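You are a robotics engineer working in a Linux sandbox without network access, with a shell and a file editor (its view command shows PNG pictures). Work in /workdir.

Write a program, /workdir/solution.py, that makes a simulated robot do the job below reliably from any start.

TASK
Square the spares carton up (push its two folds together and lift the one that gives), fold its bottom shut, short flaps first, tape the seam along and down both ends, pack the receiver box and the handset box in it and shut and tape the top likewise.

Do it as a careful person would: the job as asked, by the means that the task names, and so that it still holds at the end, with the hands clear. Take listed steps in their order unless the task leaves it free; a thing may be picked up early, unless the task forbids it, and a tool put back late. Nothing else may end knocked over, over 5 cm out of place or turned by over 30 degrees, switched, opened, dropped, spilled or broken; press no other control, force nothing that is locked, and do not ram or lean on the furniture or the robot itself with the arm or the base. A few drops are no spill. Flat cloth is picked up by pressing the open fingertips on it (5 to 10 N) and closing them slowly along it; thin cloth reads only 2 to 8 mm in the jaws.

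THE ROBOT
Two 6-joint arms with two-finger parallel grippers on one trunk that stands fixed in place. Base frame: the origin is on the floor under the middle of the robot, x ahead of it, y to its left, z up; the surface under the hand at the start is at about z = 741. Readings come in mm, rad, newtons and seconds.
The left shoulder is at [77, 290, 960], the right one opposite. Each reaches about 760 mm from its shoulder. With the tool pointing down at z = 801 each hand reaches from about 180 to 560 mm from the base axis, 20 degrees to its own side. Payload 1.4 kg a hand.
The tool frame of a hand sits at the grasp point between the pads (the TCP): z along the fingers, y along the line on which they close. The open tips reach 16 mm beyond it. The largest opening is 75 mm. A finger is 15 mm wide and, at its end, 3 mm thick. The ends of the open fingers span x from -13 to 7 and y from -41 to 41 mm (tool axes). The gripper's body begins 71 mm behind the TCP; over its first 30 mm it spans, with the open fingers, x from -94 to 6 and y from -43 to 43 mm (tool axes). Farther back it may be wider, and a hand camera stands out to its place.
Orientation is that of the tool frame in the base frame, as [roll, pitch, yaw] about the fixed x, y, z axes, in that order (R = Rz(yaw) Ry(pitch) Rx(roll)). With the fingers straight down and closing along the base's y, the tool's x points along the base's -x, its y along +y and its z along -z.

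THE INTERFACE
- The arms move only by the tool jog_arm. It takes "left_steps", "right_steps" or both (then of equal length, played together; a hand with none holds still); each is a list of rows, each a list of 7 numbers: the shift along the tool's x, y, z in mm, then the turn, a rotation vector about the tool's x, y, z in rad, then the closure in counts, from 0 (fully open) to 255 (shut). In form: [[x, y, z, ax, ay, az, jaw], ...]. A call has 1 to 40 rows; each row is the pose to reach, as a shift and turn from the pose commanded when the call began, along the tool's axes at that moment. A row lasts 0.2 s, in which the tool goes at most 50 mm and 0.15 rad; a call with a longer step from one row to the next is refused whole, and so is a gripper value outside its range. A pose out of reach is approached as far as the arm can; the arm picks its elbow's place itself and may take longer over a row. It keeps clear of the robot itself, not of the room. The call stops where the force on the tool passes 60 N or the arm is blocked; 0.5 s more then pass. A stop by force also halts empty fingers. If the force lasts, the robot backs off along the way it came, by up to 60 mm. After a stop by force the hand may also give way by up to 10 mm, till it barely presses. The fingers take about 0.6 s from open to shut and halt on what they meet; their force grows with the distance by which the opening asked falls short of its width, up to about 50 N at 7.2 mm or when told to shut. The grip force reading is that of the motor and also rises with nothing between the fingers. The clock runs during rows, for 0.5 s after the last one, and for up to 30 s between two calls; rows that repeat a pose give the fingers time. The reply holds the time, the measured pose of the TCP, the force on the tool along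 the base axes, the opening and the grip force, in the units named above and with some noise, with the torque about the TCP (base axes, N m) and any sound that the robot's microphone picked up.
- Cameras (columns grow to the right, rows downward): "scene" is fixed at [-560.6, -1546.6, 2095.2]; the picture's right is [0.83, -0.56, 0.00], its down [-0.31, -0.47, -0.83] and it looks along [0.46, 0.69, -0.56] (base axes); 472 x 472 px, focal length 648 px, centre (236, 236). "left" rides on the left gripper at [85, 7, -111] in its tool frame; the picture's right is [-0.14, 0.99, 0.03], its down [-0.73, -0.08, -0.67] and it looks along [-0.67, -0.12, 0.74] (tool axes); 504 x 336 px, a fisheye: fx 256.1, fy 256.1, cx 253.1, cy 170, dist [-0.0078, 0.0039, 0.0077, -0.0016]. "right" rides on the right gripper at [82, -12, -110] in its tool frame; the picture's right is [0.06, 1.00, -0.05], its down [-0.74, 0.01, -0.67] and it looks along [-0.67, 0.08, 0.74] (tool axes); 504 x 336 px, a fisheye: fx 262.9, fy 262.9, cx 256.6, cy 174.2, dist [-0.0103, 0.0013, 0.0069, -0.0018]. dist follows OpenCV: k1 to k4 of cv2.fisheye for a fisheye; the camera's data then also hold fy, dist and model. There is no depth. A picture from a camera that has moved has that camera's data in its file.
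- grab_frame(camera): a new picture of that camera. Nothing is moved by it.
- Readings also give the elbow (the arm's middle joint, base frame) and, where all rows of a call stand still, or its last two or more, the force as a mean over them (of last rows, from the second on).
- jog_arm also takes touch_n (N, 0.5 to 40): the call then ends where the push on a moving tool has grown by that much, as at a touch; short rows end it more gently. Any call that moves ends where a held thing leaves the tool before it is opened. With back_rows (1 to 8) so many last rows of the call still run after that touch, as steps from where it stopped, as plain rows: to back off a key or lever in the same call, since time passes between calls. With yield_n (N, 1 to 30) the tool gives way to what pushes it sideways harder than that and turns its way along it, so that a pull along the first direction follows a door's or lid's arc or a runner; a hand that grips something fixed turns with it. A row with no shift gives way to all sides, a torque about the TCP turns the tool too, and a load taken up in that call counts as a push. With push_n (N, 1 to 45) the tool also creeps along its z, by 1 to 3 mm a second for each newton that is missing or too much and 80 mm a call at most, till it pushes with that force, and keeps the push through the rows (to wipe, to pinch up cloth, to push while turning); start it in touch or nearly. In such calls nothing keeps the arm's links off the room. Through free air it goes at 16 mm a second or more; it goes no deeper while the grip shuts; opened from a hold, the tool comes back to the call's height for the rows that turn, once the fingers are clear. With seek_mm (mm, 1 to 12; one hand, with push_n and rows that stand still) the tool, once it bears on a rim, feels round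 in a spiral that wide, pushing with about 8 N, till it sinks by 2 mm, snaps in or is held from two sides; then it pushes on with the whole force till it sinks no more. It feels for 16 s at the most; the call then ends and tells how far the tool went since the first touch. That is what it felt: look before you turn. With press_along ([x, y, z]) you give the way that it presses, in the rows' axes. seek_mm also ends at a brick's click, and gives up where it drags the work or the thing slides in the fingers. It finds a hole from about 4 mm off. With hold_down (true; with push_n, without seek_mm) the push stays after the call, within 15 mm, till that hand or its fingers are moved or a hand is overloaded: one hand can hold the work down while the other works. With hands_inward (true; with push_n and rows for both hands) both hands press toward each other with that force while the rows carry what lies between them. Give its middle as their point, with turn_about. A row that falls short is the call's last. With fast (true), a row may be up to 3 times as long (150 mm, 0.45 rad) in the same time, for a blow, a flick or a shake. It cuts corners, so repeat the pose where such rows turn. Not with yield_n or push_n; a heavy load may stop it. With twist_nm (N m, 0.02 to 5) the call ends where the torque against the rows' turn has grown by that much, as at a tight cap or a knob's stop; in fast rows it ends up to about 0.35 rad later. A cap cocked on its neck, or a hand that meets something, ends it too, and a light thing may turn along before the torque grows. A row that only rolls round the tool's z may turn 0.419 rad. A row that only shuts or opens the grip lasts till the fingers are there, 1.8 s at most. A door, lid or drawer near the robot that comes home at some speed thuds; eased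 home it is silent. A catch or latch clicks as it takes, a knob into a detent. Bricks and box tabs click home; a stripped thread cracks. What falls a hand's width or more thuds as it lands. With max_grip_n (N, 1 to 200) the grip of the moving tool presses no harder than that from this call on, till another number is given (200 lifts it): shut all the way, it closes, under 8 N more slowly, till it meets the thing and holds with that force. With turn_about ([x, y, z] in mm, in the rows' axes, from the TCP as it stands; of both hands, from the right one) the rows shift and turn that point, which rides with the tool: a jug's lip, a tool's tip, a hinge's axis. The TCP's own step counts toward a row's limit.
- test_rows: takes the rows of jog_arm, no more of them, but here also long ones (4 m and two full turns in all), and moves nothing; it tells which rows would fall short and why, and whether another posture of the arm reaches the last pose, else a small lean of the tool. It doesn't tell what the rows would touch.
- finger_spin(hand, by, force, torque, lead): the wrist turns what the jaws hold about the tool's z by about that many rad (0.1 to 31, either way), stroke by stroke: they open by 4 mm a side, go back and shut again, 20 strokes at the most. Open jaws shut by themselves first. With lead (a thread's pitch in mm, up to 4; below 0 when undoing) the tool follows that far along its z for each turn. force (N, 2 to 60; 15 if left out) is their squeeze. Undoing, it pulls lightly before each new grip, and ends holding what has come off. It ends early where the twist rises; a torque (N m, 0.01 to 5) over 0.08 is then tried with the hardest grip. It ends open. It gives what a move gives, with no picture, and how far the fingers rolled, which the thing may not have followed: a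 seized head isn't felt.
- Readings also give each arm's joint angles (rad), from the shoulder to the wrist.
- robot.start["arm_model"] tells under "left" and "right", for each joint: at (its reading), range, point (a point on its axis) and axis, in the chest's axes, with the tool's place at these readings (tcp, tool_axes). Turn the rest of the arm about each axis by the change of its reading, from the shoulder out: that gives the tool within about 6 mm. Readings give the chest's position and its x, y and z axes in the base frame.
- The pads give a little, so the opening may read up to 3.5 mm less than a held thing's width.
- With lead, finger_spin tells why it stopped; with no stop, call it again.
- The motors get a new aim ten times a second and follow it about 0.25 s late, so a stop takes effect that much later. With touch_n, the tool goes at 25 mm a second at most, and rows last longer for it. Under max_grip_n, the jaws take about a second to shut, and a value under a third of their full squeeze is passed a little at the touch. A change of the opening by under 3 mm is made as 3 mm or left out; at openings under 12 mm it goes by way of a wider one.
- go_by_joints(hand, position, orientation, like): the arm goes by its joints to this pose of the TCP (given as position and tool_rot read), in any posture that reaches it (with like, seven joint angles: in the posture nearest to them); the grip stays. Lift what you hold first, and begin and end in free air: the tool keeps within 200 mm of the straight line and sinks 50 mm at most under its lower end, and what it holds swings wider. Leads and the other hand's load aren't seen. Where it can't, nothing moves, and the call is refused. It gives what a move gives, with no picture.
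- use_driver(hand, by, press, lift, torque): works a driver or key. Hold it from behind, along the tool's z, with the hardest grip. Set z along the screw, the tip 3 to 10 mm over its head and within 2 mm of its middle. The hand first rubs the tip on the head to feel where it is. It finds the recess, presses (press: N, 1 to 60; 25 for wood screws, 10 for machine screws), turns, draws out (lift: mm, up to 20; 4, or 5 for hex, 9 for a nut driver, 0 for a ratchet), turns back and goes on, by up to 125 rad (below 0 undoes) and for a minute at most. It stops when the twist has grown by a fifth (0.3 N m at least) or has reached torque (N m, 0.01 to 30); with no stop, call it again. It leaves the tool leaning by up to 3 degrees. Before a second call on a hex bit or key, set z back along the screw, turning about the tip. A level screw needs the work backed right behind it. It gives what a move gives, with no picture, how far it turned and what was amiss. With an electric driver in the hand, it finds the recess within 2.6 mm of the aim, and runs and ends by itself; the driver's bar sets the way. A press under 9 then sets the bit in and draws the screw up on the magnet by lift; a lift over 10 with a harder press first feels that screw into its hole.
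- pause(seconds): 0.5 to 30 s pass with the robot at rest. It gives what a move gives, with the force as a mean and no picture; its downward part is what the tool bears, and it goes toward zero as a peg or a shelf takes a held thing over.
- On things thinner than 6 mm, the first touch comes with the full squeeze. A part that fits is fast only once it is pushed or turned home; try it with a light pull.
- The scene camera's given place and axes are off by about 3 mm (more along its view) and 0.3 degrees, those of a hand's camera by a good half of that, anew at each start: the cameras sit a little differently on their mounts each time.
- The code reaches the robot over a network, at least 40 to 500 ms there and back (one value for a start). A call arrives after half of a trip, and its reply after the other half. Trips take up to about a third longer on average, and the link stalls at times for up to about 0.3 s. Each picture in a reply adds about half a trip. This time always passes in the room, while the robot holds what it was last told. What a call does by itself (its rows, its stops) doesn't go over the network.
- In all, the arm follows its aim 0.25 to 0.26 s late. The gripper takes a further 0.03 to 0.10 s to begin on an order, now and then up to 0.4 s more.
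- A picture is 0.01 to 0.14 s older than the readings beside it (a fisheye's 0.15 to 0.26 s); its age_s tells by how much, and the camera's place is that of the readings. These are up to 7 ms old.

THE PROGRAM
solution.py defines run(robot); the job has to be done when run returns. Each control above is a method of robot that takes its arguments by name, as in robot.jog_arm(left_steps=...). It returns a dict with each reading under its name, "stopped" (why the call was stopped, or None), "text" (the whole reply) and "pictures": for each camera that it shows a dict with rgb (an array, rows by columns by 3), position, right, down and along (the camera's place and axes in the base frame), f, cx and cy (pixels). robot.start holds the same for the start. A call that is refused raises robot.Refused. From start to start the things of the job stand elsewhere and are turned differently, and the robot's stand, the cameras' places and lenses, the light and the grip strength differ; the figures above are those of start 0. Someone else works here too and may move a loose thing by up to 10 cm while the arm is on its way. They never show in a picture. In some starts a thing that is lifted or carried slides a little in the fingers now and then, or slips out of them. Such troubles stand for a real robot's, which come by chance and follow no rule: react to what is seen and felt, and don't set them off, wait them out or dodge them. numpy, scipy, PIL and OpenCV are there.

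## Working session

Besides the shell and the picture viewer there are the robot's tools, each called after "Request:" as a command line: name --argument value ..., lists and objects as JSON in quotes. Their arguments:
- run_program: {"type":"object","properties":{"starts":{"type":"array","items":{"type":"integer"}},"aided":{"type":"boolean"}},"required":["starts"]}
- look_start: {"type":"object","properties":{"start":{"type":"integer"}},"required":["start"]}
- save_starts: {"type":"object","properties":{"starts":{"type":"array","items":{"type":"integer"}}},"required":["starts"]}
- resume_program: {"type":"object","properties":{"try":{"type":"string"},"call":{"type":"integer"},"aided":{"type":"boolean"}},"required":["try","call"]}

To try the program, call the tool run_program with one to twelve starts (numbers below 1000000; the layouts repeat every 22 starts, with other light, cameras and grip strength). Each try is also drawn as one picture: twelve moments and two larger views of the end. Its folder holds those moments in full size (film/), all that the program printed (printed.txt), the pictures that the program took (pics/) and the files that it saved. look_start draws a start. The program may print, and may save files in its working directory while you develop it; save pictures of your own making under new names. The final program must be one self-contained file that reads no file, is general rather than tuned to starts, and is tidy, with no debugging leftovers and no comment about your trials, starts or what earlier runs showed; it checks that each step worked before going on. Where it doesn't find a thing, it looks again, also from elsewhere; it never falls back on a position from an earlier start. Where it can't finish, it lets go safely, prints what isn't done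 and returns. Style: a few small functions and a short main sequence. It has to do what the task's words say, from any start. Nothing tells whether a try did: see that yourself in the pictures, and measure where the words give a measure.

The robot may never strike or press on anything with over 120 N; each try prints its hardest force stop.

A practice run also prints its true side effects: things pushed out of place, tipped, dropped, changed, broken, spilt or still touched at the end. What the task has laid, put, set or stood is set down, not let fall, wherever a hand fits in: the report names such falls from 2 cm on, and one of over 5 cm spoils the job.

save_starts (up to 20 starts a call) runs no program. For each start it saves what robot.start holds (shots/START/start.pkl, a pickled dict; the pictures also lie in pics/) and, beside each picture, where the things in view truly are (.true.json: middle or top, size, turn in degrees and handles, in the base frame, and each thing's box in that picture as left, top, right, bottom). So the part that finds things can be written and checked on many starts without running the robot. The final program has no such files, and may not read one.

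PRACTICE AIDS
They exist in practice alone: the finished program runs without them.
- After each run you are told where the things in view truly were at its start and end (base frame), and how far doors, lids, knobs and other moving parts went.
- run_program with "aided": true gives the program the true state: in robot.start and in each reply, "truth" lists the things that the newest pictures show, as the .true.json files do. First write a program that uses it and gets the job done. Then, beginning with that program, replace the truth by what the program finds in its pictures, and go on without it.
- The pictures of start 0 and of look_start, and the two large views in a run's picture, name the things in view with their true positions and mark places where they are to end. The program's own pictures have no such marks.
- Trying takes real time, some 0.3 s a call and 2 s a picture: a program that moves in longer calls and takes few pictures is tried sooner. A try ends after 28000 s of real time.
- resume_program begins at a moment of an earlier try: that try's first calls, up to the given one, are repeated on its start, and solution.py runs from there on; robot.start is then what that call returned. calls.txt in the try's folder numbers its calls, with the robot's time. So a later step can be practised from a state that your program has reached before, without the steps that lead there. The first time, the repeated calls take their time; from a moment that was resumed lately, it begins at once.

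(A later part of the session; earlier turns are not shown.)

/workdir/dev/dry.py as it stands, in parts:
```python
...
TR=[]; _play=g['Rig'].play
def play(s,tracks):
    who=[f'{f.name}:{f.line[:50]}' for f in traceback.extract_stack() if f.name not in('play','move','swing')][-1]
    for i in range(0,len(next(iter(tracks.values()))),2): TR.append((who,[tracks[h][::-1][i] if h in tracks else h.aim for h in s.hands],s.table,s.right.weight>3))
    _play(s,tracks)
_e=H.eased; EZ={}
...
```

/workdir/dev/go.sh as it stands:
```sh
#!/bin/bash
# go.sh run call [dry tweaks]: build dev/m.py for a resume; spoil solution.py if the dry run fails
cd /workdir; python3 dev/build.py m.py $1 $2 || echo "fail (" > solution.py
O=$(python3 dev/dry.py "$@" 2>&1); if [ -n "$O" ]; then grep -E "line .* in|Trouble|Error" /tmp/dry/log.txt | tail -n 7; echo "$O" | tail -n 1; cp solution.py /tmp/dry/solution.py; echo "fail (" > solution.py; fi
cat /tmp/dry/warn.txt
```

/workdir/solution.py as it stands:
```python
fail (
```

```bash
cd /workdir && cat dev/find.py dev/handle.py
```

```text
CELL = 5
BENCH = np.dstack(np.meshgrid(np.arange(150.0, 900, CELL), np.arange(-950.0, 700, CELL), [0.0], indexing="ij"))


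def tints(view):
    """How red, how blue and how bright each pixel is, on a log scale."""
    red, green, blue = np.log(cv2.GaussianBlur(view.rgb.astype(np.float32), (0, 0), 0.7) + 4).transpose(2, 0, 1)
    return np.dstack([red - green, blue - green, np.maximum(green, np.maximum(red, blue))])


def mosaic(views, image, points):
    """For each of a grid of points, the median of what the views' images show there."""
    shown = []
    for view in views:
        free = ~view.on_fingers(np.dstack(np.indices(view.rgb.shape[:2])[::-1]))
        hidden = (view.sample(free, points) < 0.99) | (unit(points - view.p)[..., 2] > -0.4)
        values = np.atleast_3d(view.sample(image(view), points))
        shown.append(np.ma.array(values, mask=np.broadcast_to(hidden[..., None], values.shape)))
    return np.ma.median(np.ma.stack(shown), axis=0).filled(np.nan).squeeze()


class Colours:
    """Tells things by their tint against the table's. Each test gives an image from -1 (no) to 1 (yes)."""

    def __init__(self, views, height):
        self.table, self.warmth = {}, {}
        for side in ("left", "right"):
            cells = mosaic([view for view in views if view.side == side], tints, BENCH + height * Z)
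            cells = cells[(abs(BENCH[..., 0] - 500) < 140) & (abs(BENCH[..., 1] + 150) < 480) & np.isfinite(cells[..., 0])]
            warmth = cells[:, 0] - cells[:, 1]
            low = np.percentile(warmth, 30)
            self.table[side] = np.median(cells[warmth < low + 0.15], 0)
            self.warmth[side] = np.median(warmth[warmth > low + 0.3]) - self.table[side] @ [1, -1, 0]

    def of(self, view):
        """Red and blue against the table's, warmth against the card's, and whether it is not the dark robot."""
        red, blue, bright = (tints(view) - self.table[view.side]).transpose(2, 0, 1)
        warm = (red - blue) / self.warmth[view.side]
        return red, blue, warm, (bright > -0.6) | (red < 0.05) | (warm > 0.7) | (warm < -0.4)

    def card(self, view):
        _, _, warm, lit = self.of(view)
        return lit * np.clip(4 * (warm - 0.5), -1, 1)

    def blue(self, view):
        red, blue, _, lit = self.of(view)
        return lit * np.clip(8 * (np.minimum(blue, blue - red) - 0.22), -1, 1)

    def box(self, view):
        red, blue, warm, lit = self.of(view)
        return lit * np.clip(np.minimum(20 * (np.maximum(red, blue) - 0.1), 4 * (0.6 - warm)), -1, 1)

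    def bare(self, view):
        red, blue, _, lit = self.of(view)
        return lit * np.clip(20 * (0.12 - np.maximum(abs(red), abs(blue))), -1, 1)


def block(xs, ys, zs):
    return np.array(list(itertools.product(xs, ys, zs)), float)


def disc(x, y, radius, zs):
    return np.array([[x, y, z] + radius * heading(a) for a in range(0, 360, 20) for z in zs])


def placed(solids, x, y, z, yaw):
    return [solid @ turn(Z, -yaw) + [x, y, z] for solid in solids]


def fit(views, colour, shape, guess, spread):
    """The values, within `spread` of `guess`, for which the convex solids of `shape` best cover this colour.

    Also gives how clearly (up to 1) the colour ends at their outline.
    """
    middle, half = np.vstack(shape(*guess)).mean(0), 320
    views = [view for view in views if (abs(view.pixels(middle) - view.centre) < 1.2 * view.centre).all()]
    views = sorted(views, key=lambda view: np.linalg.norm(middle - view.p))[:10]
    grid = np.dstack([*np.indices((2 * half, 2 * half))[::-1] - half, np.full((2 * half, 2 * half), half)])
    axes = [tool_axes(middle - view.p, view.R[:, 1]) for view in views]
    images = [view.sample(colour(view), view.p + grid @ R.T) for view, R in zip(views, axes)]

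    def covers(x):
        solids = shape(*x)
        for view, R, image in zip(views, axes, images):
            ahead = [(solid - view.p) @ R for solid in solids]
            corners = [np.int32(16 * half * (1 + d[:, :2] / np.maximum(d[:, 2:], 20))) for d in ahead]
            left, top, wide, high = np.array(cv2.boundingRect(np.vstack(corners))) // 16
            left, top = np.clip([left - 5, top - 5], 0, 2 * half - 1)
            part = image[top:top + high + 12, left:left + wide + 12]
            mask = np.zeros(part.shape, np.uint8)
            for points in corners:
                cv2.fillConvexPoly(mask, cv2.convexHull(points - np.int32([16 * left, 16 * top])), 1, shift=4)
            yield part, mask

    best = differential_evolution(lambda x: -sum((part * mask).sum() for part, mask in covers(x)),
                                  np.c_[np.subtract(guess, spread), np.add(guess, spread)], x0=guess,
                                  popsize=10, maxiter=80, tol=0, atol=2, polish=False, seed=0).x
    inside, outside = [], []
    for part, mask in covers(best):
        inside += list(part[mask > cv2.erode(mask, np.ones((9, 9)))])
        outside += list(part[mask < cv2.dilate(mask, np.ones((9, 9)))])
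    return best, (np.sum(inside) - np.sum(outside)) / (np.abs(inside + outside).sum() + 200)


def footprint(solids, yaw, margin=0):
    """The cells round their origin that lie within this margin of the solids."""
    beside = np.ones((121, 121), np.uint8)
    for solid in placed(solids, 0, 0, 0, yaw):
        cv2.fillConvexPoly(beside, cv2.convexHull(np.int32(solid[:, 1::-1] / CELL + 60.5)), 0)
    return np.float32(cv2.distanceTransform(beside, cv2.DIST_L2, 3) * CELL <= margin)


def cuboid(length, width, height):
    return [block((-length / 2, length / 2), (-width / 2, width / 2), (0, height))]


class Thing:
    """Something on the table: convex solids of a named colour, the rest of it, and their origin and heading.

    What can be carried has a point to grip it by, the force (N) for that grip and a weight (N).
    """

    def __init__(self, rig, name, colour, solids, rest=(), grip=(0, 0, 30), force=12, weight=2.5):
        self.rig, self.name, self.colour, self.solids, self.rest = rig, name, colour, solids, list(rest)
        self.p, self.yaw, self.grip, self.force, self.weight = 0 * Z, 0, grip, force, weight

    def is_at(self, spot, mm=30, deg=10):
        return np.linalg.norm(self.p[:2] - spot[:2]) < mm and abs(wrap(self.yaw - spot[2])) < deg

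    def at(self, x=0, y=0, z=0):
        return self.p + turn(Z, self.yaw) @ [x, y, z]

    def put_at(self, spot):
        self.p, self.yaw = np.array([*spot[:2], self.rig.table]), spot[2]

    def covers(self, margin):
        """The cells of the bench within this margin of the thing."""
        origin = np.float32(abs(BENCH - self.p + 1e-6)[..., :2].max(-1) < CELL / 2)
        return cv2.filter2D(origin, -1, footprint(self.solids + self.rest, self.yaw + 180, margin), borderType=0) > 0.5

    def search(self, views):
        """Put it roughly where its colour has its outline, away from the other things."""
        points = BENCH + (self.rig.table + 0.7 * np.vstack(self.solids)[:, 2].max()) * Z
        cells = np.nan_to_num(mosaic(views, getattr(self.rig.colours, self.colour), points)).clip(0)
        for other in set(self.rig.things) - {self}:
            cells[other.covers(15)] = 0
        rings = [[footprint(self.solids, yaw, margin) for margin in (0, 25, 45)] for yaw in range(0, 360, 5)]
        scores = [cv2.filter2D(cells, -1, inner + near - far) for inner, near, far in rings]
        step, row, column = np.unravel_index(np.argmax(scores), np.shape(scores))
        self.p, self.yaw = BENCH[row, column] + self.rig.table * Z, wrap(5 * step)

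    def locate(self, views, within=(30, 30, 15), shape=None, sizes=(), spread=()):
        """Fit its place and heading, and the sizes of `shape`, to the views. Gives the sizes, or None if unclear."""
        shape = shape or (lambda: self.solids)
        (x, y, yaw, *sizes), self.clarity = fit(
            views, getattr(self.rig.colours, self.colour),
            lambda x, y, yaw, *sizes: placed(shape(*sizes), x, y, self.rig.table, yaw),
            [*self.p[:2], self.yaw, *sizes], [*within, *spread])
        if self.clarity < 0.5 or (abs(self.p[:2] - [x, y]) > 0.93 * within[0]).any():
            return None
        self.p, self.yaw, self.solids = np.array([x, y, self.rig.table]), yaw, shape(*sizes)
        return sizes


HANDLE_AND_HUB = [block((-153, -28), (-28, -6), (12, 46)), disc(36, 8.5, 33, (52, 55))]
ROLL_AND_NOSE = [disc(36, 8.5, 54, (0, 58)), block((20, 153), (-62, -20), (0, 58))]
ROLLER, GUN_GRIP = np.array([142, -51, 29]), (-50, -17, 26)


def find_things(rig):
    """Find the table, the carton, the tape gun and the boxes."""
    views, rig.table = survey(rig), 741
    rig.colours = Colours(views, rig.table)
    rig.things = carton, rig.gun, *rig.boxes = [
        Thing(rig, "carton", "card", cuboid(340, 241, 9)),
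        Thing(rig, "tape gun", "blue", HANDLE_AND_HUB, ROLL_AND_NOSE, GUN_GRIP, 200, 4),
        Thing(rig, "box", "box", cuboid(126, 52, 34)), Thing(rig, "box", "box", cuboid(126, 52, 34))]
    rig.carton = carton
    carton.search(views)
    rig.table = fit(views, rig.colours.card, lambda *x: placed(carton.solids, *x), [*carton.p, carton.yaw], [20, 20, 20, 8])[0][2]
    rig.top = mosaic(views, rig.colours.bare, BENCH + rig.table * Z) > 0
    for thing in rig.things:
        thing.search(views)
        size = (cuboid, np.ptp(thing.solids[0], axis=0), (28, 12, 9)) if thing in rig.boxes else ()
        check(thing.locate(views, (30, 30, 15), *size) is not None, f"the {thing.name} is not to be seen")
        thing.home = (*thing.p[:2], thing.yaw)
        rig.top |= thing.covers(30)
    # The slits between the upper flaps lie nearer to the fold that stays down.
    across = np.r_[-115:-55:3, 55:115:3]
    points = np.array([[carton.at(along, y, 9) for y in across] for along in np.r_[-40:-20, 20:40]])
    near, far = np.nanmean(mosaic(views, tints, points)[..., 2], axis=1).reshape(2, -1).min(1)
    carton.yaw = wrap(carton.yaw + 180 * (far < near))
    rig.boxes.sort(key=lambda box: np.nanmean(mosaic(views, tints, BENCH[box.covers(0)][None] + box.at(z=30) * Z) @ [0, -2, 1]))
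    rig.boxes[0].name, rig.boxes[1].name = "receiver box", "handset box"


def grips(hand, thing, spot):
    """Aims for one and the same grip on the thing where it is and at this spot, with the hand as upright as can be."""
    def at(x, y, yaw, half, lean):
        p = [x, y, hand.rig.table] + turn(Z, yaw) @ thing.grip
        for tilt in sorted(range(-50, 51, 5), key=abs):
            aim = Aim(p, turn(heading(yaw), tilt) @ pointing(yaw + half, lean), 75, at=0 * Z)
            if hand.room(aim.shifted(30 * Z)) > 6:
                return abs(tilt) + abs(lean) / 4, aim
        return 999, None

    options = [(*at(*thing.p[:2], thing.yaw, half, lean), *at(*spot[:2], spot[2] + end, half, lean))
               for half in (0, 180) for end in {0, 180 * (not thing.rest)} for lean in range(-40, 41, 10)]
    aims = min(options, key=lambda option: sum(option[::2]))[1::2]
    check(all(aims), f"the {thing.name} is out of reach")
    return aims


def grasp(rig, hand, force):
    rig.play({hand: [hand.aim.but(width=0)] * 6}, max_grip_n=force)


def take(rig, hand, thing, grip):
    """Look at the thing from close by, and lift it by the aim that `grip` then gives."""
    rig.swing({hand: grip().shifted(140 * Z)}, rest=2)
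    check(thing.locate([View(hand)]) is not None, f"the {thing.name} is not where it was")
    aim = grip()
    rig.move({hand: [aim.shifted(45 * Z), aim]})
    check(hand.off() < 12, f"the fingers do not get round the {thing.name}")
    grasp(rig, hand, thing.force)
    check(abs(hand.width() - np.ptp(thing.solids[0][:, 1])) < 12, f"the {thing.name} is not in the fingers")
    hand.weight, hand.weight_at, hand.taken_at = thing.weight, (thing.at(z=25) - aim.p) @ aim.R, aim
    rig.move({hand: hand.aim.shifted(70 * Z)})


def put(rig, hand, aim):
    """Set what the hand holds down by this aim."""
    rig.swing({hand: aim.shifted(max(70, hand.aim.p[2] - aim.p[2] - 100) * Z, width=0)})
    rig.move({hand: [aim.shifted(45 * Z, width=0), aim.shifted(-2 * Z, width=0)]})
    hand.weight = 0
    rig.move({hand: aim}, rest=3)
    rig.move({hand: [aim.shifted(45 * Z), aim.shifted(140 * Z)]})


def carry(rig, hand, thing, spot):
    if not thing.is_at(spot, 20):
        take(rig, hand, thing, lambda: grips(hand, thing, spot)[0])
        put(rig, hand, grips(hand, thing, spot)[1])
        thing.put_at(spot)
        check(thing.locate([View(hand)]) is not None, f"the {thing.name} is not where it was put")


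def park(rig, box):
    """Put the box on a free part of the table, to the left of the work."""
    free = cv2.morphologyEx(np.uint8(rig.top), cv2.MORPH_CLOSE, np.ones((5, 5)))
    for other in set(rig.things) - {box}:
        free[other.covers(25)] = 0
    fits = cv2.filter2D(1 - np.float32(free), -1, footprint(box.solids, 0)) < 0.5
    check(fits.any(), "there is no room on the table")
    spot = min(BENCH[fits], key=lambda p: np.linalg.norm(p - [420, 350, 0]) + 10 * max(0, 320 - p[1]))
    carry(rig, rig.left, box, (*spot[:2], 0))


def let_go(rig):
    """Take the hands off the work, and put back what they carry."""
    for hand in rig.hands:
        hand.weight *= hand.width() > 8
        aim = hand.now().but(push=0 * Z, width=0 if hand.weight else max(hand.width(), 20))
        rig.move({hand: aim}, rest=2)
        aim = aim.shifted(aim.R @ (-30 * Z) * (not hand.weight))
        rig.move({hand: [aim, aim.shifted(max(0, rig.table + 270 - aim.tip[2]) * Z)]})
    for hand in rig.hands:
        if hand.weight:
            put(rig, hand, hand.taken_at)


def look_round(rig):
    """Find the tape gun and the boxes anew, wherever they have got to."""
    views = look(rig, SURVEY[::-1])
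    for thing in rig.things[1:]:
        if thing.locate(views) is None:
            thing.search(views)
            thing.locate(views)
```

```bash
cd /workdir && cat dev/job.py
```

```text
WATCH = (10, 10, -35, 75, -55, -95), (25, 0, -30, 75, -65, -80)
FLAT_SPOT, WORK_SPOT, FOLDING_SPOT, TAPING_SPOT = (445, -50, -90), (460, -10, -90), (515, -110, -42), (480, -30, -32)
GUN_SPOT, HAND_ON_GUN = (490, -550, 56), pointing(180, -12)
FLAT, BOTTOM_UP, UPRIGHT = 11, 173, 104


def in_turn(steps):
    """The hands' paths through these steps, each of which gives an aim for each hand."""
    steps = list(steps)
    return {hand: [step[hand] for step in steps] for hand in steps[0]}


def tube(angle):
    """The carton lying on a long wall, with its end walls raised to this angle."""
    lean = 140 * np.array([np.cos(np.radians(angle)), 0, np.sin(np.radians(angle))])
    return [np.vstack([cuboid(206, 241, 6)[0] + share * lean - lean * X / 2 for share in (0, 1)])]


def on_flap(hinge, inward, angle, radius, gap):
    """A point over the outer face of a flap that is folded in by `angle`, and that face's normal."""
    M = turn(np.cross(Z, inward), angle)
    return hinge + M @ (radius * Z - (4 + gap) * inward), -M @ inward


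def standing(top, short, near, far):
    """The carton on end, with walls up to `top` and the short and the two long flaps folded in by these angles."""
    plates = cuboid(200, 140, 6) if top == UPRIGHT else []
    for inward, angle in ((X, short), (-X, short), (Y, near), (-Y, far)):
        hinge, across = (top - 5) * Z - inward * [99, 70, 0], np.cross(Z, inward) * [102, 71, 0]
        wall = [hinge - 4 * inward, hinge * (X + Y) - 4 * inward]
        for ends in (wall, [on_flap(hinge, inward, angle, radius, 0)[0] for radius in (0, 70)]):
            plates.append(np.vstack([ends + across, ends - across]))
    return plates


def see_carton(rig, *shape):
    """Locate the carton from above. Gives the sizes of `shape`."""
    for joints in WATCH:
        sizes = rig.carton.locate(look(rig, [joints]), (130, 130, 50), *shape)
        if sizes is not None:
            return sizes
    raise Trouble("the carton does not look as it should")


def see_flaps(rig, top, long=28):
    return see_carton(rig, lambda *angles: standing(top, *angles), (25, long, long), (65, 32, 32))


def drag(rig, spot, top):
    """Press on the carton and slide it to this spot. From near by, both hands also turn it by up to 60 degrees."""
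    carton, start = rig.carton, rig.carton.p
    both = carton.is_at(spot, 80, 181)
    by = both * np.clip(1.1 * wrap(spot[2] - carton.yaw), -60, 60)
    carton.put_at((*spot[:2], carton.yaw + by))

    def tips(share, up=0, force=0):
        middle = start + share * (carton.p - start) + (top + up) * Z
        return {hand: tip_at(middle + both * 75 * heading(90 * hand.sign + (share - 0.5) * by),
                             pointing(-35 * hand.sign, 25), 0, -force * Z) for hand in rig.hands[not both:]}

    rig.swing(tips(0, 60))
    rig.move(in_turn([tips(0), *(tips(share, 0, 5) for share in (0, 0.25, 0.5, 0.75, 1)), tips(1), tips(1, 60)]), 60)


def slide(rig, spot, top):
    for _ in range(6):
        see_carton(rig)
        if rig.carton.is_at(spot):
            return
        drag(rig, spot, top)
    raise Trouble("the carton does not slide")


def push_folds(rig):
    """Push the folds together, lift the one that gives, and work the creases past square so that they stay."""
    left, right, carton = rig.left, rig.right, rig.carton
    carton.p, u = carton.at(-70), heading(carton.yaw)

    def stop(along, push=0 * Z, up=0):
        return tip_at(carton.at(along - 15, z=up), pointing(carton.yaw, 50, -90), 0, push)

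    def fold(angle, out, up, push=0 * Z, finger=1):
        """The right hand astride the second fold: one finger behind it, the other (-1) over the top."""
        corner = carton.at(87) + turn(np.cross(u, Z), angle) @ (140 * u)
        return tip_at(corner + out * u + up * Z, pointing(carton.yaw + 180, 22, 90), 70, push, (0, -35 * finger, 16))

    rig.swing({left: stop(-102, up=60), right: fold(0, 50, 60)})
    rig.move({left: stop(-102, -2 * Z), right: fold(0, 50, -2, -2 * Z)})
    carton.p[2] = right.now().tip[2]
    rig.move({right: [fold(0, 40, 9), fold(0, -4, 9)]}, 40)
    rig.move({left: stop(-102, 16 * u - 14 * Z), right: fold(8, -2, 4, -18 * u)}, 40, rest=2)
    rig.move({left: stop(-102, 10 * u - 10 * Z), right: fold(16, -2, 0, -12 * u)}, 30)
    rig.move({left: stop(-102, 5 * u - 6 * Z), right: fold(30, -4, -6, -6 * u)}, 40)
    rig.move({left: stop(-102, 2 * u - 5 * Z), right: fold(50, -4, -10, -3 * u)}, 40)
    check(right.off() < 25, "the fold does not give")
    rig.move({right: [fold(angle, -4, -10, -3 * u) for angle in (70, 90, 108)]}, 40)
    rig.move({right: fold(108, -65, 4, -2 * u - 10 * Z, -1)}, 40)
    rig.move({left: stop(-210, up=15), right: fold(125, -65, 4, -8 * Z, -1)}, 60)
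    rig.move({right: fold(136, -65, 4, -8 * Z, -1)}, 40, rest=10)
    rig.move({right: [fold(angle, -65, 4, finger=-1) for angle in (120, 105, 90)]}, 50)
    rig.move({left: stop(-220, up=150), right: right.aim.shifted(40 * u + 60 * Z)})


def square_up(rig):
    if see_carton(rig, tube, [55], [53])[0] < 25:
        slide(rig, FLAT_SPOT, FLAT)
        push_folds(rig)
    check(abs(see_carton(rig, tube, [55], [53])[0] - 90) < 12, "the carton is not square")


def roll_over(rig, depth, height, pivot):
    """Pinch the end walls at `pivot` (ahead of the middle, above the table) and roll the carton over its far edge."""
    carton = rig.carton
    start, yaw = carton.at(0, pivot[0]), carton.yaw
    carton.put_at(WORK_SPOT)
    end = carton.at(0, pivot[1] - height / 2)

    def tips(share, force=0, gap=0, up=0):
        rise = heading(90 * share) @ [pivot[1], depth / 2 - pivot[0], 0]
        middle, way = start + share * (end - start) + (rise + up) * Z, yaw + share * wrap(carton.yaw - yaw)
        return {hand: tip_at(middle - (104 + gap) * hand.sign * heading(way),
                             pointing(way + 90 - 80 * hand.sign, 78, -hand.sign * (55 + 90 * share)),
                             0, force * hand.sign * heading(way)) for hand in rig.hands}

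    rig.swing(tips(0, gap=80, up=130))
    rig.move(tips(0, gap=30))
    rig.move(tips(0), 50)
    rig.move(in_turn(tips(share, 6, up=3 * (0 < share < 1)) for share in np.linspace(0, 1, 10)), 60)
    rig.move(in_turn([tips(1), tips(1, gap=30)]), 50)
    rig.move(tips(1, gap=80, up=80))


def tumble(rig, depth, height, pivot):
    """Give the carton, which is so deep and so high, a quarter turn away from the robot."""
    def turned():
        return see_carton(rig, lambda share: cuboid(206, depth + share * (height - depth),
                                                    height + share * (depth - height)), [0.5], [0.5])[0] > 0.5

    if not turned():
        roll_over(rig, depth, height, pivot)
        check(turned(), "the carton has not rolled over")


def fold_short_flaps(rig, top):
    """Fold both short flaps in, then work each one well past level, so that it stays down."""
    carton = rig.carton

    def press(hand, angle, pitch, force=0, radius=50, gap=0):
        inward = hand.sign * heading(carton.yaw)
        point, normal = on_flap(carton.at(z=top - 6) - 100 * inward, inward, angle, radius, gap)
        return tip_at(point, pointing(bearing(inward), pitch), 56, -force * normal)

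    def both(*args, **kwargs):
        return {hand: press(hand, *args, **kwargs) for hand in rig.hands}

    rig.swing(both(0, 74, radius=130, gap=65))
    rig.move(both(0, 74, radius=44, gap=55))
    rig.move(in_turn(both(angle, pitch, force, 54) for angle, pitch, force in (
        (-25, 74, 0), (0, 74, 0), (8, 74, 3), (15, 74, 5), (30, 63, 7), (65, 38, 6), (90, 38, 5))), 50)
    for hand, other in itertools.permutations(rig.hands):
        rig.move({other: press(other, 100, 60, 5, 38)}, 60)
        rig.move({hand: [press(hand, 90, 10, 4), press(hand, 115, 0, 4), press(hand, 140, 0, 4)]}, 60, rest=50)
        rig.move({hand: [press(hand, 115, 0), press(hand, 95, 10), press(hand, 90, 38)]}, 60)
        rig.move({other: press(other, 90, 60, 0, 38)}, 60)
    rig.move({hand: hand.aim.shifted(40 * Z) for hand in rig.hands})
    rig.move(both(0, 60, radius=130, gap=20))


def fold_long_flap(rig, top, side, start):
    """Pinch the near (0) or far (1) flap at its left end and roll it in. Leaves the carton at the taping spot."""
    left, carton = rig.left, rig.carton

    def pinch(angle, width=0, back=0, force=0):
        inward = heading(carton.yaw + 90 - 180 * side)
        M = turn(np.cross(Z, inward), angle)
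        return Aim(carton.at(-88 - back, z=top - 4) - 72 * inward + M @ (54 * Z), M @ pointing(carton.yaw, 65),
                   width, -force * Z, 0 * Z)

    rig.swing({left: pinch(start, 36, 70).shifted(60 * Z)})
    rig.move({left: [pinch(start, 36, 55), pinch(start, 36)]})
    grasp(rig, left, 200)
    check(1.5 < left.width() < 7, "the long flap is not in the fingers")
    carton.put_at(FOLDING_SPOT)
    rig.move({left: pinch(start)})
    for angle in np.linspace(start, 78, 4):
        rig.move({left: pinch(angle, force=10)}, 80)
        check(left.off() < 18, "the long flap does not fold")
    rig.move({left: left.aim}, rest=39)
    rig.move({left: pinch(45)})
    carton.put_at(TAPING_SPOT)
    rig.move({left: [pinch(45), pinch(45, 24)]}, rest=2)
    rig.move({left: [pinch(45, 24, 55), pinch(45, 24, 55).shifted(90 * Z)]})


def fold_shut(rig, top):
    short, *long = see_flaps(rig, top)
    if short < 20 or max(long) < 25:
        fold_short_flaps(rig, top)
        short, *long = see_flaps(rig, top)
        check(short > 20, "the short flaps do not stay down")
    for side in (0, 1):
        if long[side] < 25:
            fold_long_flap(rig, top, side, 0)
            short, *long = see_flaps(rig, top)
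    check(min(long) > 25, "the long flaps do not stay folded")


def lay_tape(rig, top):
    """Hold the long flaps down and roll one strip up the right end, along the seam and down the left end."""
    left, right, carton = rig.left, rig.right, rig.carton
    u = heading(carton.yaw)

    def roller(along, up, lean, push=0 * Z):
        """The gun with its roller here and its nose down, leaning back by `lean` against the way it goes."""
        R = turn(Z, carton.yaw) @ turn(Y, 90 + lean) @ turn(X, 90) @ HAND_ON_GUN
        return tip_at(carton.at(along, z=top + up), R, 0, push, (ROLLER - GUN_GRIP) @ HAND_ON_GUN)

    def astride(up, width, push=0 * Z):
        return tip_at(carton.at(-60, z=top + up), pointing(carton.yaw, 30), width, push)

    def beside(up, push=0 * Z):
        return tip_at(carton.at(-10, 50, top + up), turn(u, -28) @ pointing(carton.yaw, 25), 0, push)

    def stroke(sound, *aims):
        rig.heard = ""
        rig.move({right: aims}, 45); tr(rig)
        check(sound in rig.heard and right.off() < 22, "the tape does not run as it should")

    rig.swing({left: astride(85, 72), right: roller(150, 40, 8)})
    rig.move({left: [astride(36, 66), astride(20, 44, -10 * Z), astride(0, 36, -18 * Z)]}, 40)
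    check(left.off() < 10, "the long flaps do not shut")
    rig.move({right: [roller(135, -60, 8), roller(115, -60, 8)]}, 60)
    rig.move({left: astride(0, 36, 4 * u - 18 * Z), right: roller(115, -60, 8, -5 * u)}, 40)
    stroke("rip", roller(115, -6, 8, -5 * u))
    rig.move({left: astride(0, 36, -18 * Z), right: roller(120, -6, 8)}, 40)
    rig.move({right: [roller(120, 28, 8), roller(88, 28, 8), roller(88, 12, 8), roller(88, 12, 8, -6 * Z)]}, 40); tr(rig)
    stroke("rip", roller(20, 12, 8, -6 * Z))
    rig.move({left: [astride(0, 36), astride(20, 36), beside(20), beside(0), beside(0, -20 * Z)]}, 60)
    stroke("rip", roller(-40, 12, -25, -6 * Z), roller(-92, 12, -55, -5 * Z))
    rig.move({right: [roller(-92, 18, -55), roller(-130, 18, -55), roller(-130, -10, -55), roller(-115, -10, -55)]}, 40)
    rig.move({left: beside(0, -4 * u - 20 * Z), right: roller(-115, -10, -55, 5 * u)}, 40)
    stroke("rip", roller(-115, -60, -55, 5 * u))
    stroke("snap", roller(-115, -60, -35, 5 * u))
    rig.move({left: beside(0, -20 * Z), right: roller(-120, -60, -35)}, 40)
    rig.move({left: [beside(0), beside(80)], right: [roller(-145, -60, -35)] * 2}, 60)
    rig.swing({left: posture(left, WATCH[0])})
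    rig.move({right: [roller(-145, 60, -35), roller(150, 60, 8)]})


def tape(rig, top):
    gun, right = rig.gun, rig.right
    long = see_flaps(rig, top, 60)[1:]
    if min(long) > 70:
        slide(rig, TAPING_SPOT, top)
    elif not rig.carton.is_at(TAPING_SPOT):
        fold_long_flap(rig, top, np.argmin(long), min(long))
    if not gun.is_at(GUN_SPOT, 40, 15):
        carry(rig, right, gun, GUN_SPOT)
    take(rig, right, gun, lambda: Aim(gun.at(*GUN_GRIP), turn(Z, gun.yaw) @ HAND_ON_GUN, 75, at=0 * Z))
    rig.move({right: right.aim.shifted([-60, 60, 120])})
    see_carton(rig)
    lay_tape(rig, top)
    put(rig, right, right.taken_at)
    check(min(see_flaps(rig, top, 60)[1:]) > 70, "the tape does not hold")


def spread_short_flaps(rig):
    """Bend the short flaps outward, so that a hand fits into the carton."""
    carton = rig.carton

    def tips(along, up, force=0):
        return {hand: tip_at(carton.at(-along * hand.sign, 0, UPRIGHT + up), pointing(carton.yaw + 90 - 90 * hand.sign, 40),
                             50, -force * (Z + hand.sign * heading(carton.yaw))) for hand in rig.hands}

    see_flaps(rig, UPRIGHT)
    rig.swing(tips(70, 110))
    rig.move(in_turn([tips(70, 45), tips(110, 38, 2), tips(140, 15, 3)]), 60, rest=5)
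    rig.move(in_turn([tips(110, 50), tips(110, 110)]))
    check(see_flaps(rig, UPRIGHT)[0] < -15, "the short flaps do not stay spread")


def pack(rig, box, side):
    """Lay the box along the near (-1) or the far (1) wall, with the hand leaning away from that wall."""
    left, carton = rig.left, rig.carton
    take(rig, left, box, lambda: grips(left, box, WORK_SPOT)[0])
    rig.move({left: left.aim.shifted(140 * Z)})
    see_carton(rig)
    level = grips(left, box, (*carton.at(2, 29 * side)[:2], carton.yaw))[1].but(width=0)
    inside = level.shifted(8 * Z, R=turn(heading(carton.yaw), 15 * side) @ level.R)
    way = [level.but(p=carton.at(z=240)), level.but(p=carton.at(z=150)), inside.shifted(inside.R @ (-45 * Z)), inside]
    rig.swing({left: way[0]})
    rig.move({left: way[1:]}, 60)
    check(left.off() < 14, f"the {box.name} does not go in")
    left.weight, width = 0, left.width() + 9
    rig.things.remove(box)
    rig.move({left: inside.but(width=width)}, rest=3)
    rig.move({left: [aim.but(width=width) for aim in way[::-1]]}, 60)


def attempt(rig, step, *details):
    """Do a step. After trouble, let go, look round and try it again."""
    for _ in range(3):
        try:
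            return step(rig, *details)
        except Trouble as trouble:
            print(f"Trying again: {trouble}.")
            let_go(rig)
            look_round(rig)
    step(rig, *details)


def make_room(rig):
    attempt(rig, find_things)
    for box in sorted(rig.boxes, key=lambda box: -box.p[1]):
        attempt(rig, park, box)
    attempt(rig, slide, FLAT_SPOT, FLAT)
    attempt(rig, carry, rig.right, rig.gun, GUN_SPOT)


def erect(rig):
    attempt(rig, square_up)
    attempt(rig, tumble, 241, 146, (-44, 80))


def seal(rig, top):
    attempt(rig, fold_shut, top)
    attempt(rig, tape, top)


def fill(rig):
    attempt(rig, slide, WORK_SPOT, BOTTOM_UP)
    attempt(rig, tumble, 146, 174, (-52, 140))
    attempt(rig, tumble, 174, 146, (-8, 88))
    attempt(rig, spread_short_flaps)
    for box, side in zip(rig.boxes, (-1, 1)):
        attempt(rig, pack, box, side)


def tidy_up(rig):
    attempt(rig, carry, rig.right, rig.gun, rig.gun.home)
```

```bash
cd /workdir && sed -i 's/^def play(s,tracks):/def play(s,tracks,**options):/; s/^    _play(s,tracks)$/    _play(s,tracks,**options)/' dev/dry.py && cat dev/build.py dev/lib.py dev/fits.sh && dev/go.sh 074 241 && head -c 100 solution.py; nproc
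```

```text
#!/usr/bin/env python3
"""build.py main.py [try call]"""
import sys,pickle,base64,glob,os
os.chdir('/workdir/dev')
parts=[p for p in open('PARTS').read().split()]
src=''.join(open(p).read() for p in parts)+open('dev.py').read()
if len(sys.argv)>2:
    d=glob.glob(f'../runs/{sys.argv[2]}*')[0]; n=int(sys.argv[3])
    st=pickle.load(open(d+'/states.pkl','rb'))[n]
    src+=f'RESUME_N={n}\nRESUME={base64.b64encode(st)!r}\n'
else: src+='RESUME_N=0\nRESUME=None\n'
src+=open(sys.argv[1]).read()
compile(src,'solution.py','exec'); open('../solution.py','w').write(src)
"""all parts as one module, for offline tests"""
import os,sys,pickle,glob,time
for _p in open('/workdir/dev/PARTS').read().split(): exec(compile(open('/workdir/dev/'+_p).read(),'/workdir/dev/'+_p,'exec'))
np.set_printoptions(precision=1,suppress=True,linewidth=220)
def save(f,rgb): cv2.imwrite(f,np.ascontiguousarray(rgb[...,::-1]))
def sheet(I,cols,f='/workdir/v/a.png'):
    I=[np.dstack([i]*3) if i.ndim==2 else i for i in I]; I=I+[0*I[0]]*(-len(I)%cols); save(f,np.vstack([np.hstack(I[i:i+cols]) for i in range(0,len(I),cols)]).astype(np.uint8))
class _U(pickle.Unpickler):
    def persistent_load(s, n): return globals()[n]
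def kept(f): return _U(open(glob.glob(f if f[0]=='/' else '/workdir/runs/'+f)[0],'rb')).load()
import io
def rundir(run): return sorted(glob.glob(f'/workdir/runs/{run}*'))[0]
def rig_at(run,n,_c={}):
    d=rundir(run)
    if d not in _c: _c[d]=pickle.load(open(d+'/states.pkl','rb'))
    return _U(io.BytesIO(_c[d][n])).load()
def views_of(run):
    """{call: View} with .T (truth so far) and .rig"""
    d=rundir(run); out={}; T={}; files={s:[f for f in sorted(glob.glob(f'{d}/pics/*_{s}.png'),key=lambda f:int(f.split('/')[-1].split('_')[0]))] for s in('left','right')}
    rec=pickle.load(open(d+'/rec.pkl','rb'))
    for s in files: k=sum(s in p for *_,p in rec); files[s]=files[s][len(files[s])-k:]
    for n,name,r,p in rec:
        T={**T,**{t['name']:t for t in r.get('truth',[])}}
        for s in files:
            if s in p:
                p[s]['rgb']=cv2.imread(files[s].pop(0))[...,::-1].copy(); rig=rig_at(run,n)
                rig.robot=type('F',(),dict(grab_frame=lambda self,camera:dict(pictures=p)))(); v=out[n]=View(getattr(rig,s)); v.T=T; rig.robot=None; v.rig=rig
    return out
def surveyed(run,n=None):
    """calibrated survey views, truth, rig"""
    V=views_of(run); vs=list(V.values())[:2*len(SURVEY)]; rig=rig_at(run,n or list(V)[2*len(SURVEY)-1]+1)
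    for v in vs: v.correct(getattr(rig,v.side))
    return vs,vs[-1].T,rig
#!/bin/bash
# fits.sh n : the newest run's last n fit pictures
cd /workdir; R=$(ls -d runs/* | tail -1); dev/sheet.py v/a.png ${2:-1} ${3:-1} $(ls $R/fit_*.png | tail -n ${1:-3})
NEAR arms/plate/pole/table+22 [543.  29. 257. -26.] put:rig.move({hand: [aim.shifted(45 * Z, width=0), aim
EASED 8 left pack:rig.move({left: left.aim.shifted(140 * Z)})
EASED 12 left pack:rig.swing({left: way[0]})
EASED 6 left pack:rig.move({left: way[1:]}, 60)
EASED 4 left pack:rig.move({left: inside.but(width=width)}, rest=3)
EASED 12 left pack:rig.move({left: [aim.but(width=width) for aim in w
EASED 4 right fold_short_flaps:rig.swing(both(0, 74, radius=130, gap=65))
EASED 6 right take:rig.swing({hand: grip().shifted(140 * Z)}, rest=2)
EASED 2 right take:rig.move({hand: hand.aim.shifted(70 * Z)})
EASED 16 right put:rig.swing({hand: aim.shifted(max(70, hand.aim.p[2]
EASED 6 right put:rig.move({hand: [aim.shifted(45 * Z), aim.shifted(
import itertools

import cv2
import numpy as np
from scipy.optimize import differential_evolution
fr2
```

Request:
resume_program --try "074_start18" --call 241 --aided true

```text
start 18: the program ran to its end; ended at 996 s after 122 calls; force stops 0; side effects: none; picture: runs/076_start18/film.png
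truly, at the start (base frame, mm): spares carton middle [400.0, -87.0, 737.0], turned -86.0 degrees; receiver box middle [541.0, 118.0, 754.0], turned 78.0 degrees; spares carton inside top [355.0, -90.0, 808.0], turned -86.0 degrees; handset box middle [370.0, 162.0, 751.0], turned 178.0 degrees; spares carton back wall middle [408.0, -227.0, 745.0], turned to 178.0 degrees (shut 90.0, open 0.0); spares carton back bottom flap middle [322.0, -232.0, 745.0], turned to 0.0 degrees (shut 90.0, open 0.0); spares carton front bottom flap middle [314.0, -93.0, 737.0], turned to 0.0 degrees (shut 90.0, open 0.0); spares carton left wall middle [398.0, -57.0, 743.0], turned to 2.0 degrees (shut 90.0, open 0.0); spares carton left bottom flap middle [316.0, -62.0, 743.0], turned to 0.0 degrees (shut 90.0, open 0.0); spares carton back top flap middle [494.0, -222.0, 745.0], turned to 0.0 degrees (shut 90.0, open 0.0); spares carton front top flap middle [486.0, -82.0, 737.0], turned to 0.0 degrees (shut 90.0, open 0.0); spares carton left top flap middle [480.0, -52.0, 743.0], turned to 0.0 degrees (shut 90.0, open 0.0); carton leaflet middle [798.0, -151.0, 868.0], turned -107.0 degrees
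truly, at the end (base frame, mm): spares carton middle [517.0, 20.0, 787.0], turned -33.0 degrees; blue tape gun middle [577.0, -533.0, 764.0], turned 62.0 degrees
truly, parts that move: spares carton back wall turns from 90 (shut) to 0 (open) degrees: 178 at the start, 90.1 to 178 on the way, 90.1 at the end; spares carton back bottom flap turns from 90 (shut) to 0 (open) degrees: 0 at the start, 0 to 90.3 on the way, 90 at the end; spares carton front bottom flap turns from 90 (shut) to 0 (open) degrees: 0 at the start, 0 to 90.2 on the way, 90 at the end; spares carton left wall turns from 90 (shut) to 0 (open) degrees: 2 at the start, 2 to 89.9 on the way, 89.9 at the end; spares carton left bottom flap turns from 90 (shut) to 0 (open) degrees: 0 at the start, 0 to 89.9 on the way, 89.7 at the end; spares carton back top flap turns from 90 (shut) to 0 (open) degrees: 0 at the start, -0.6 to 90.5 on the way, 90.4 at the end; spares carton front top flap turns from 90 (shut) to 0 (open) degrees: 0 at the start, -26.4 to 90.4 on the way, 90.4 at the end; spares carton left top flap turns from 90 (shut) to 0 (open) degrees: 0 at the start, -25 to 151.5 on the way, 91.6 at the end
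```

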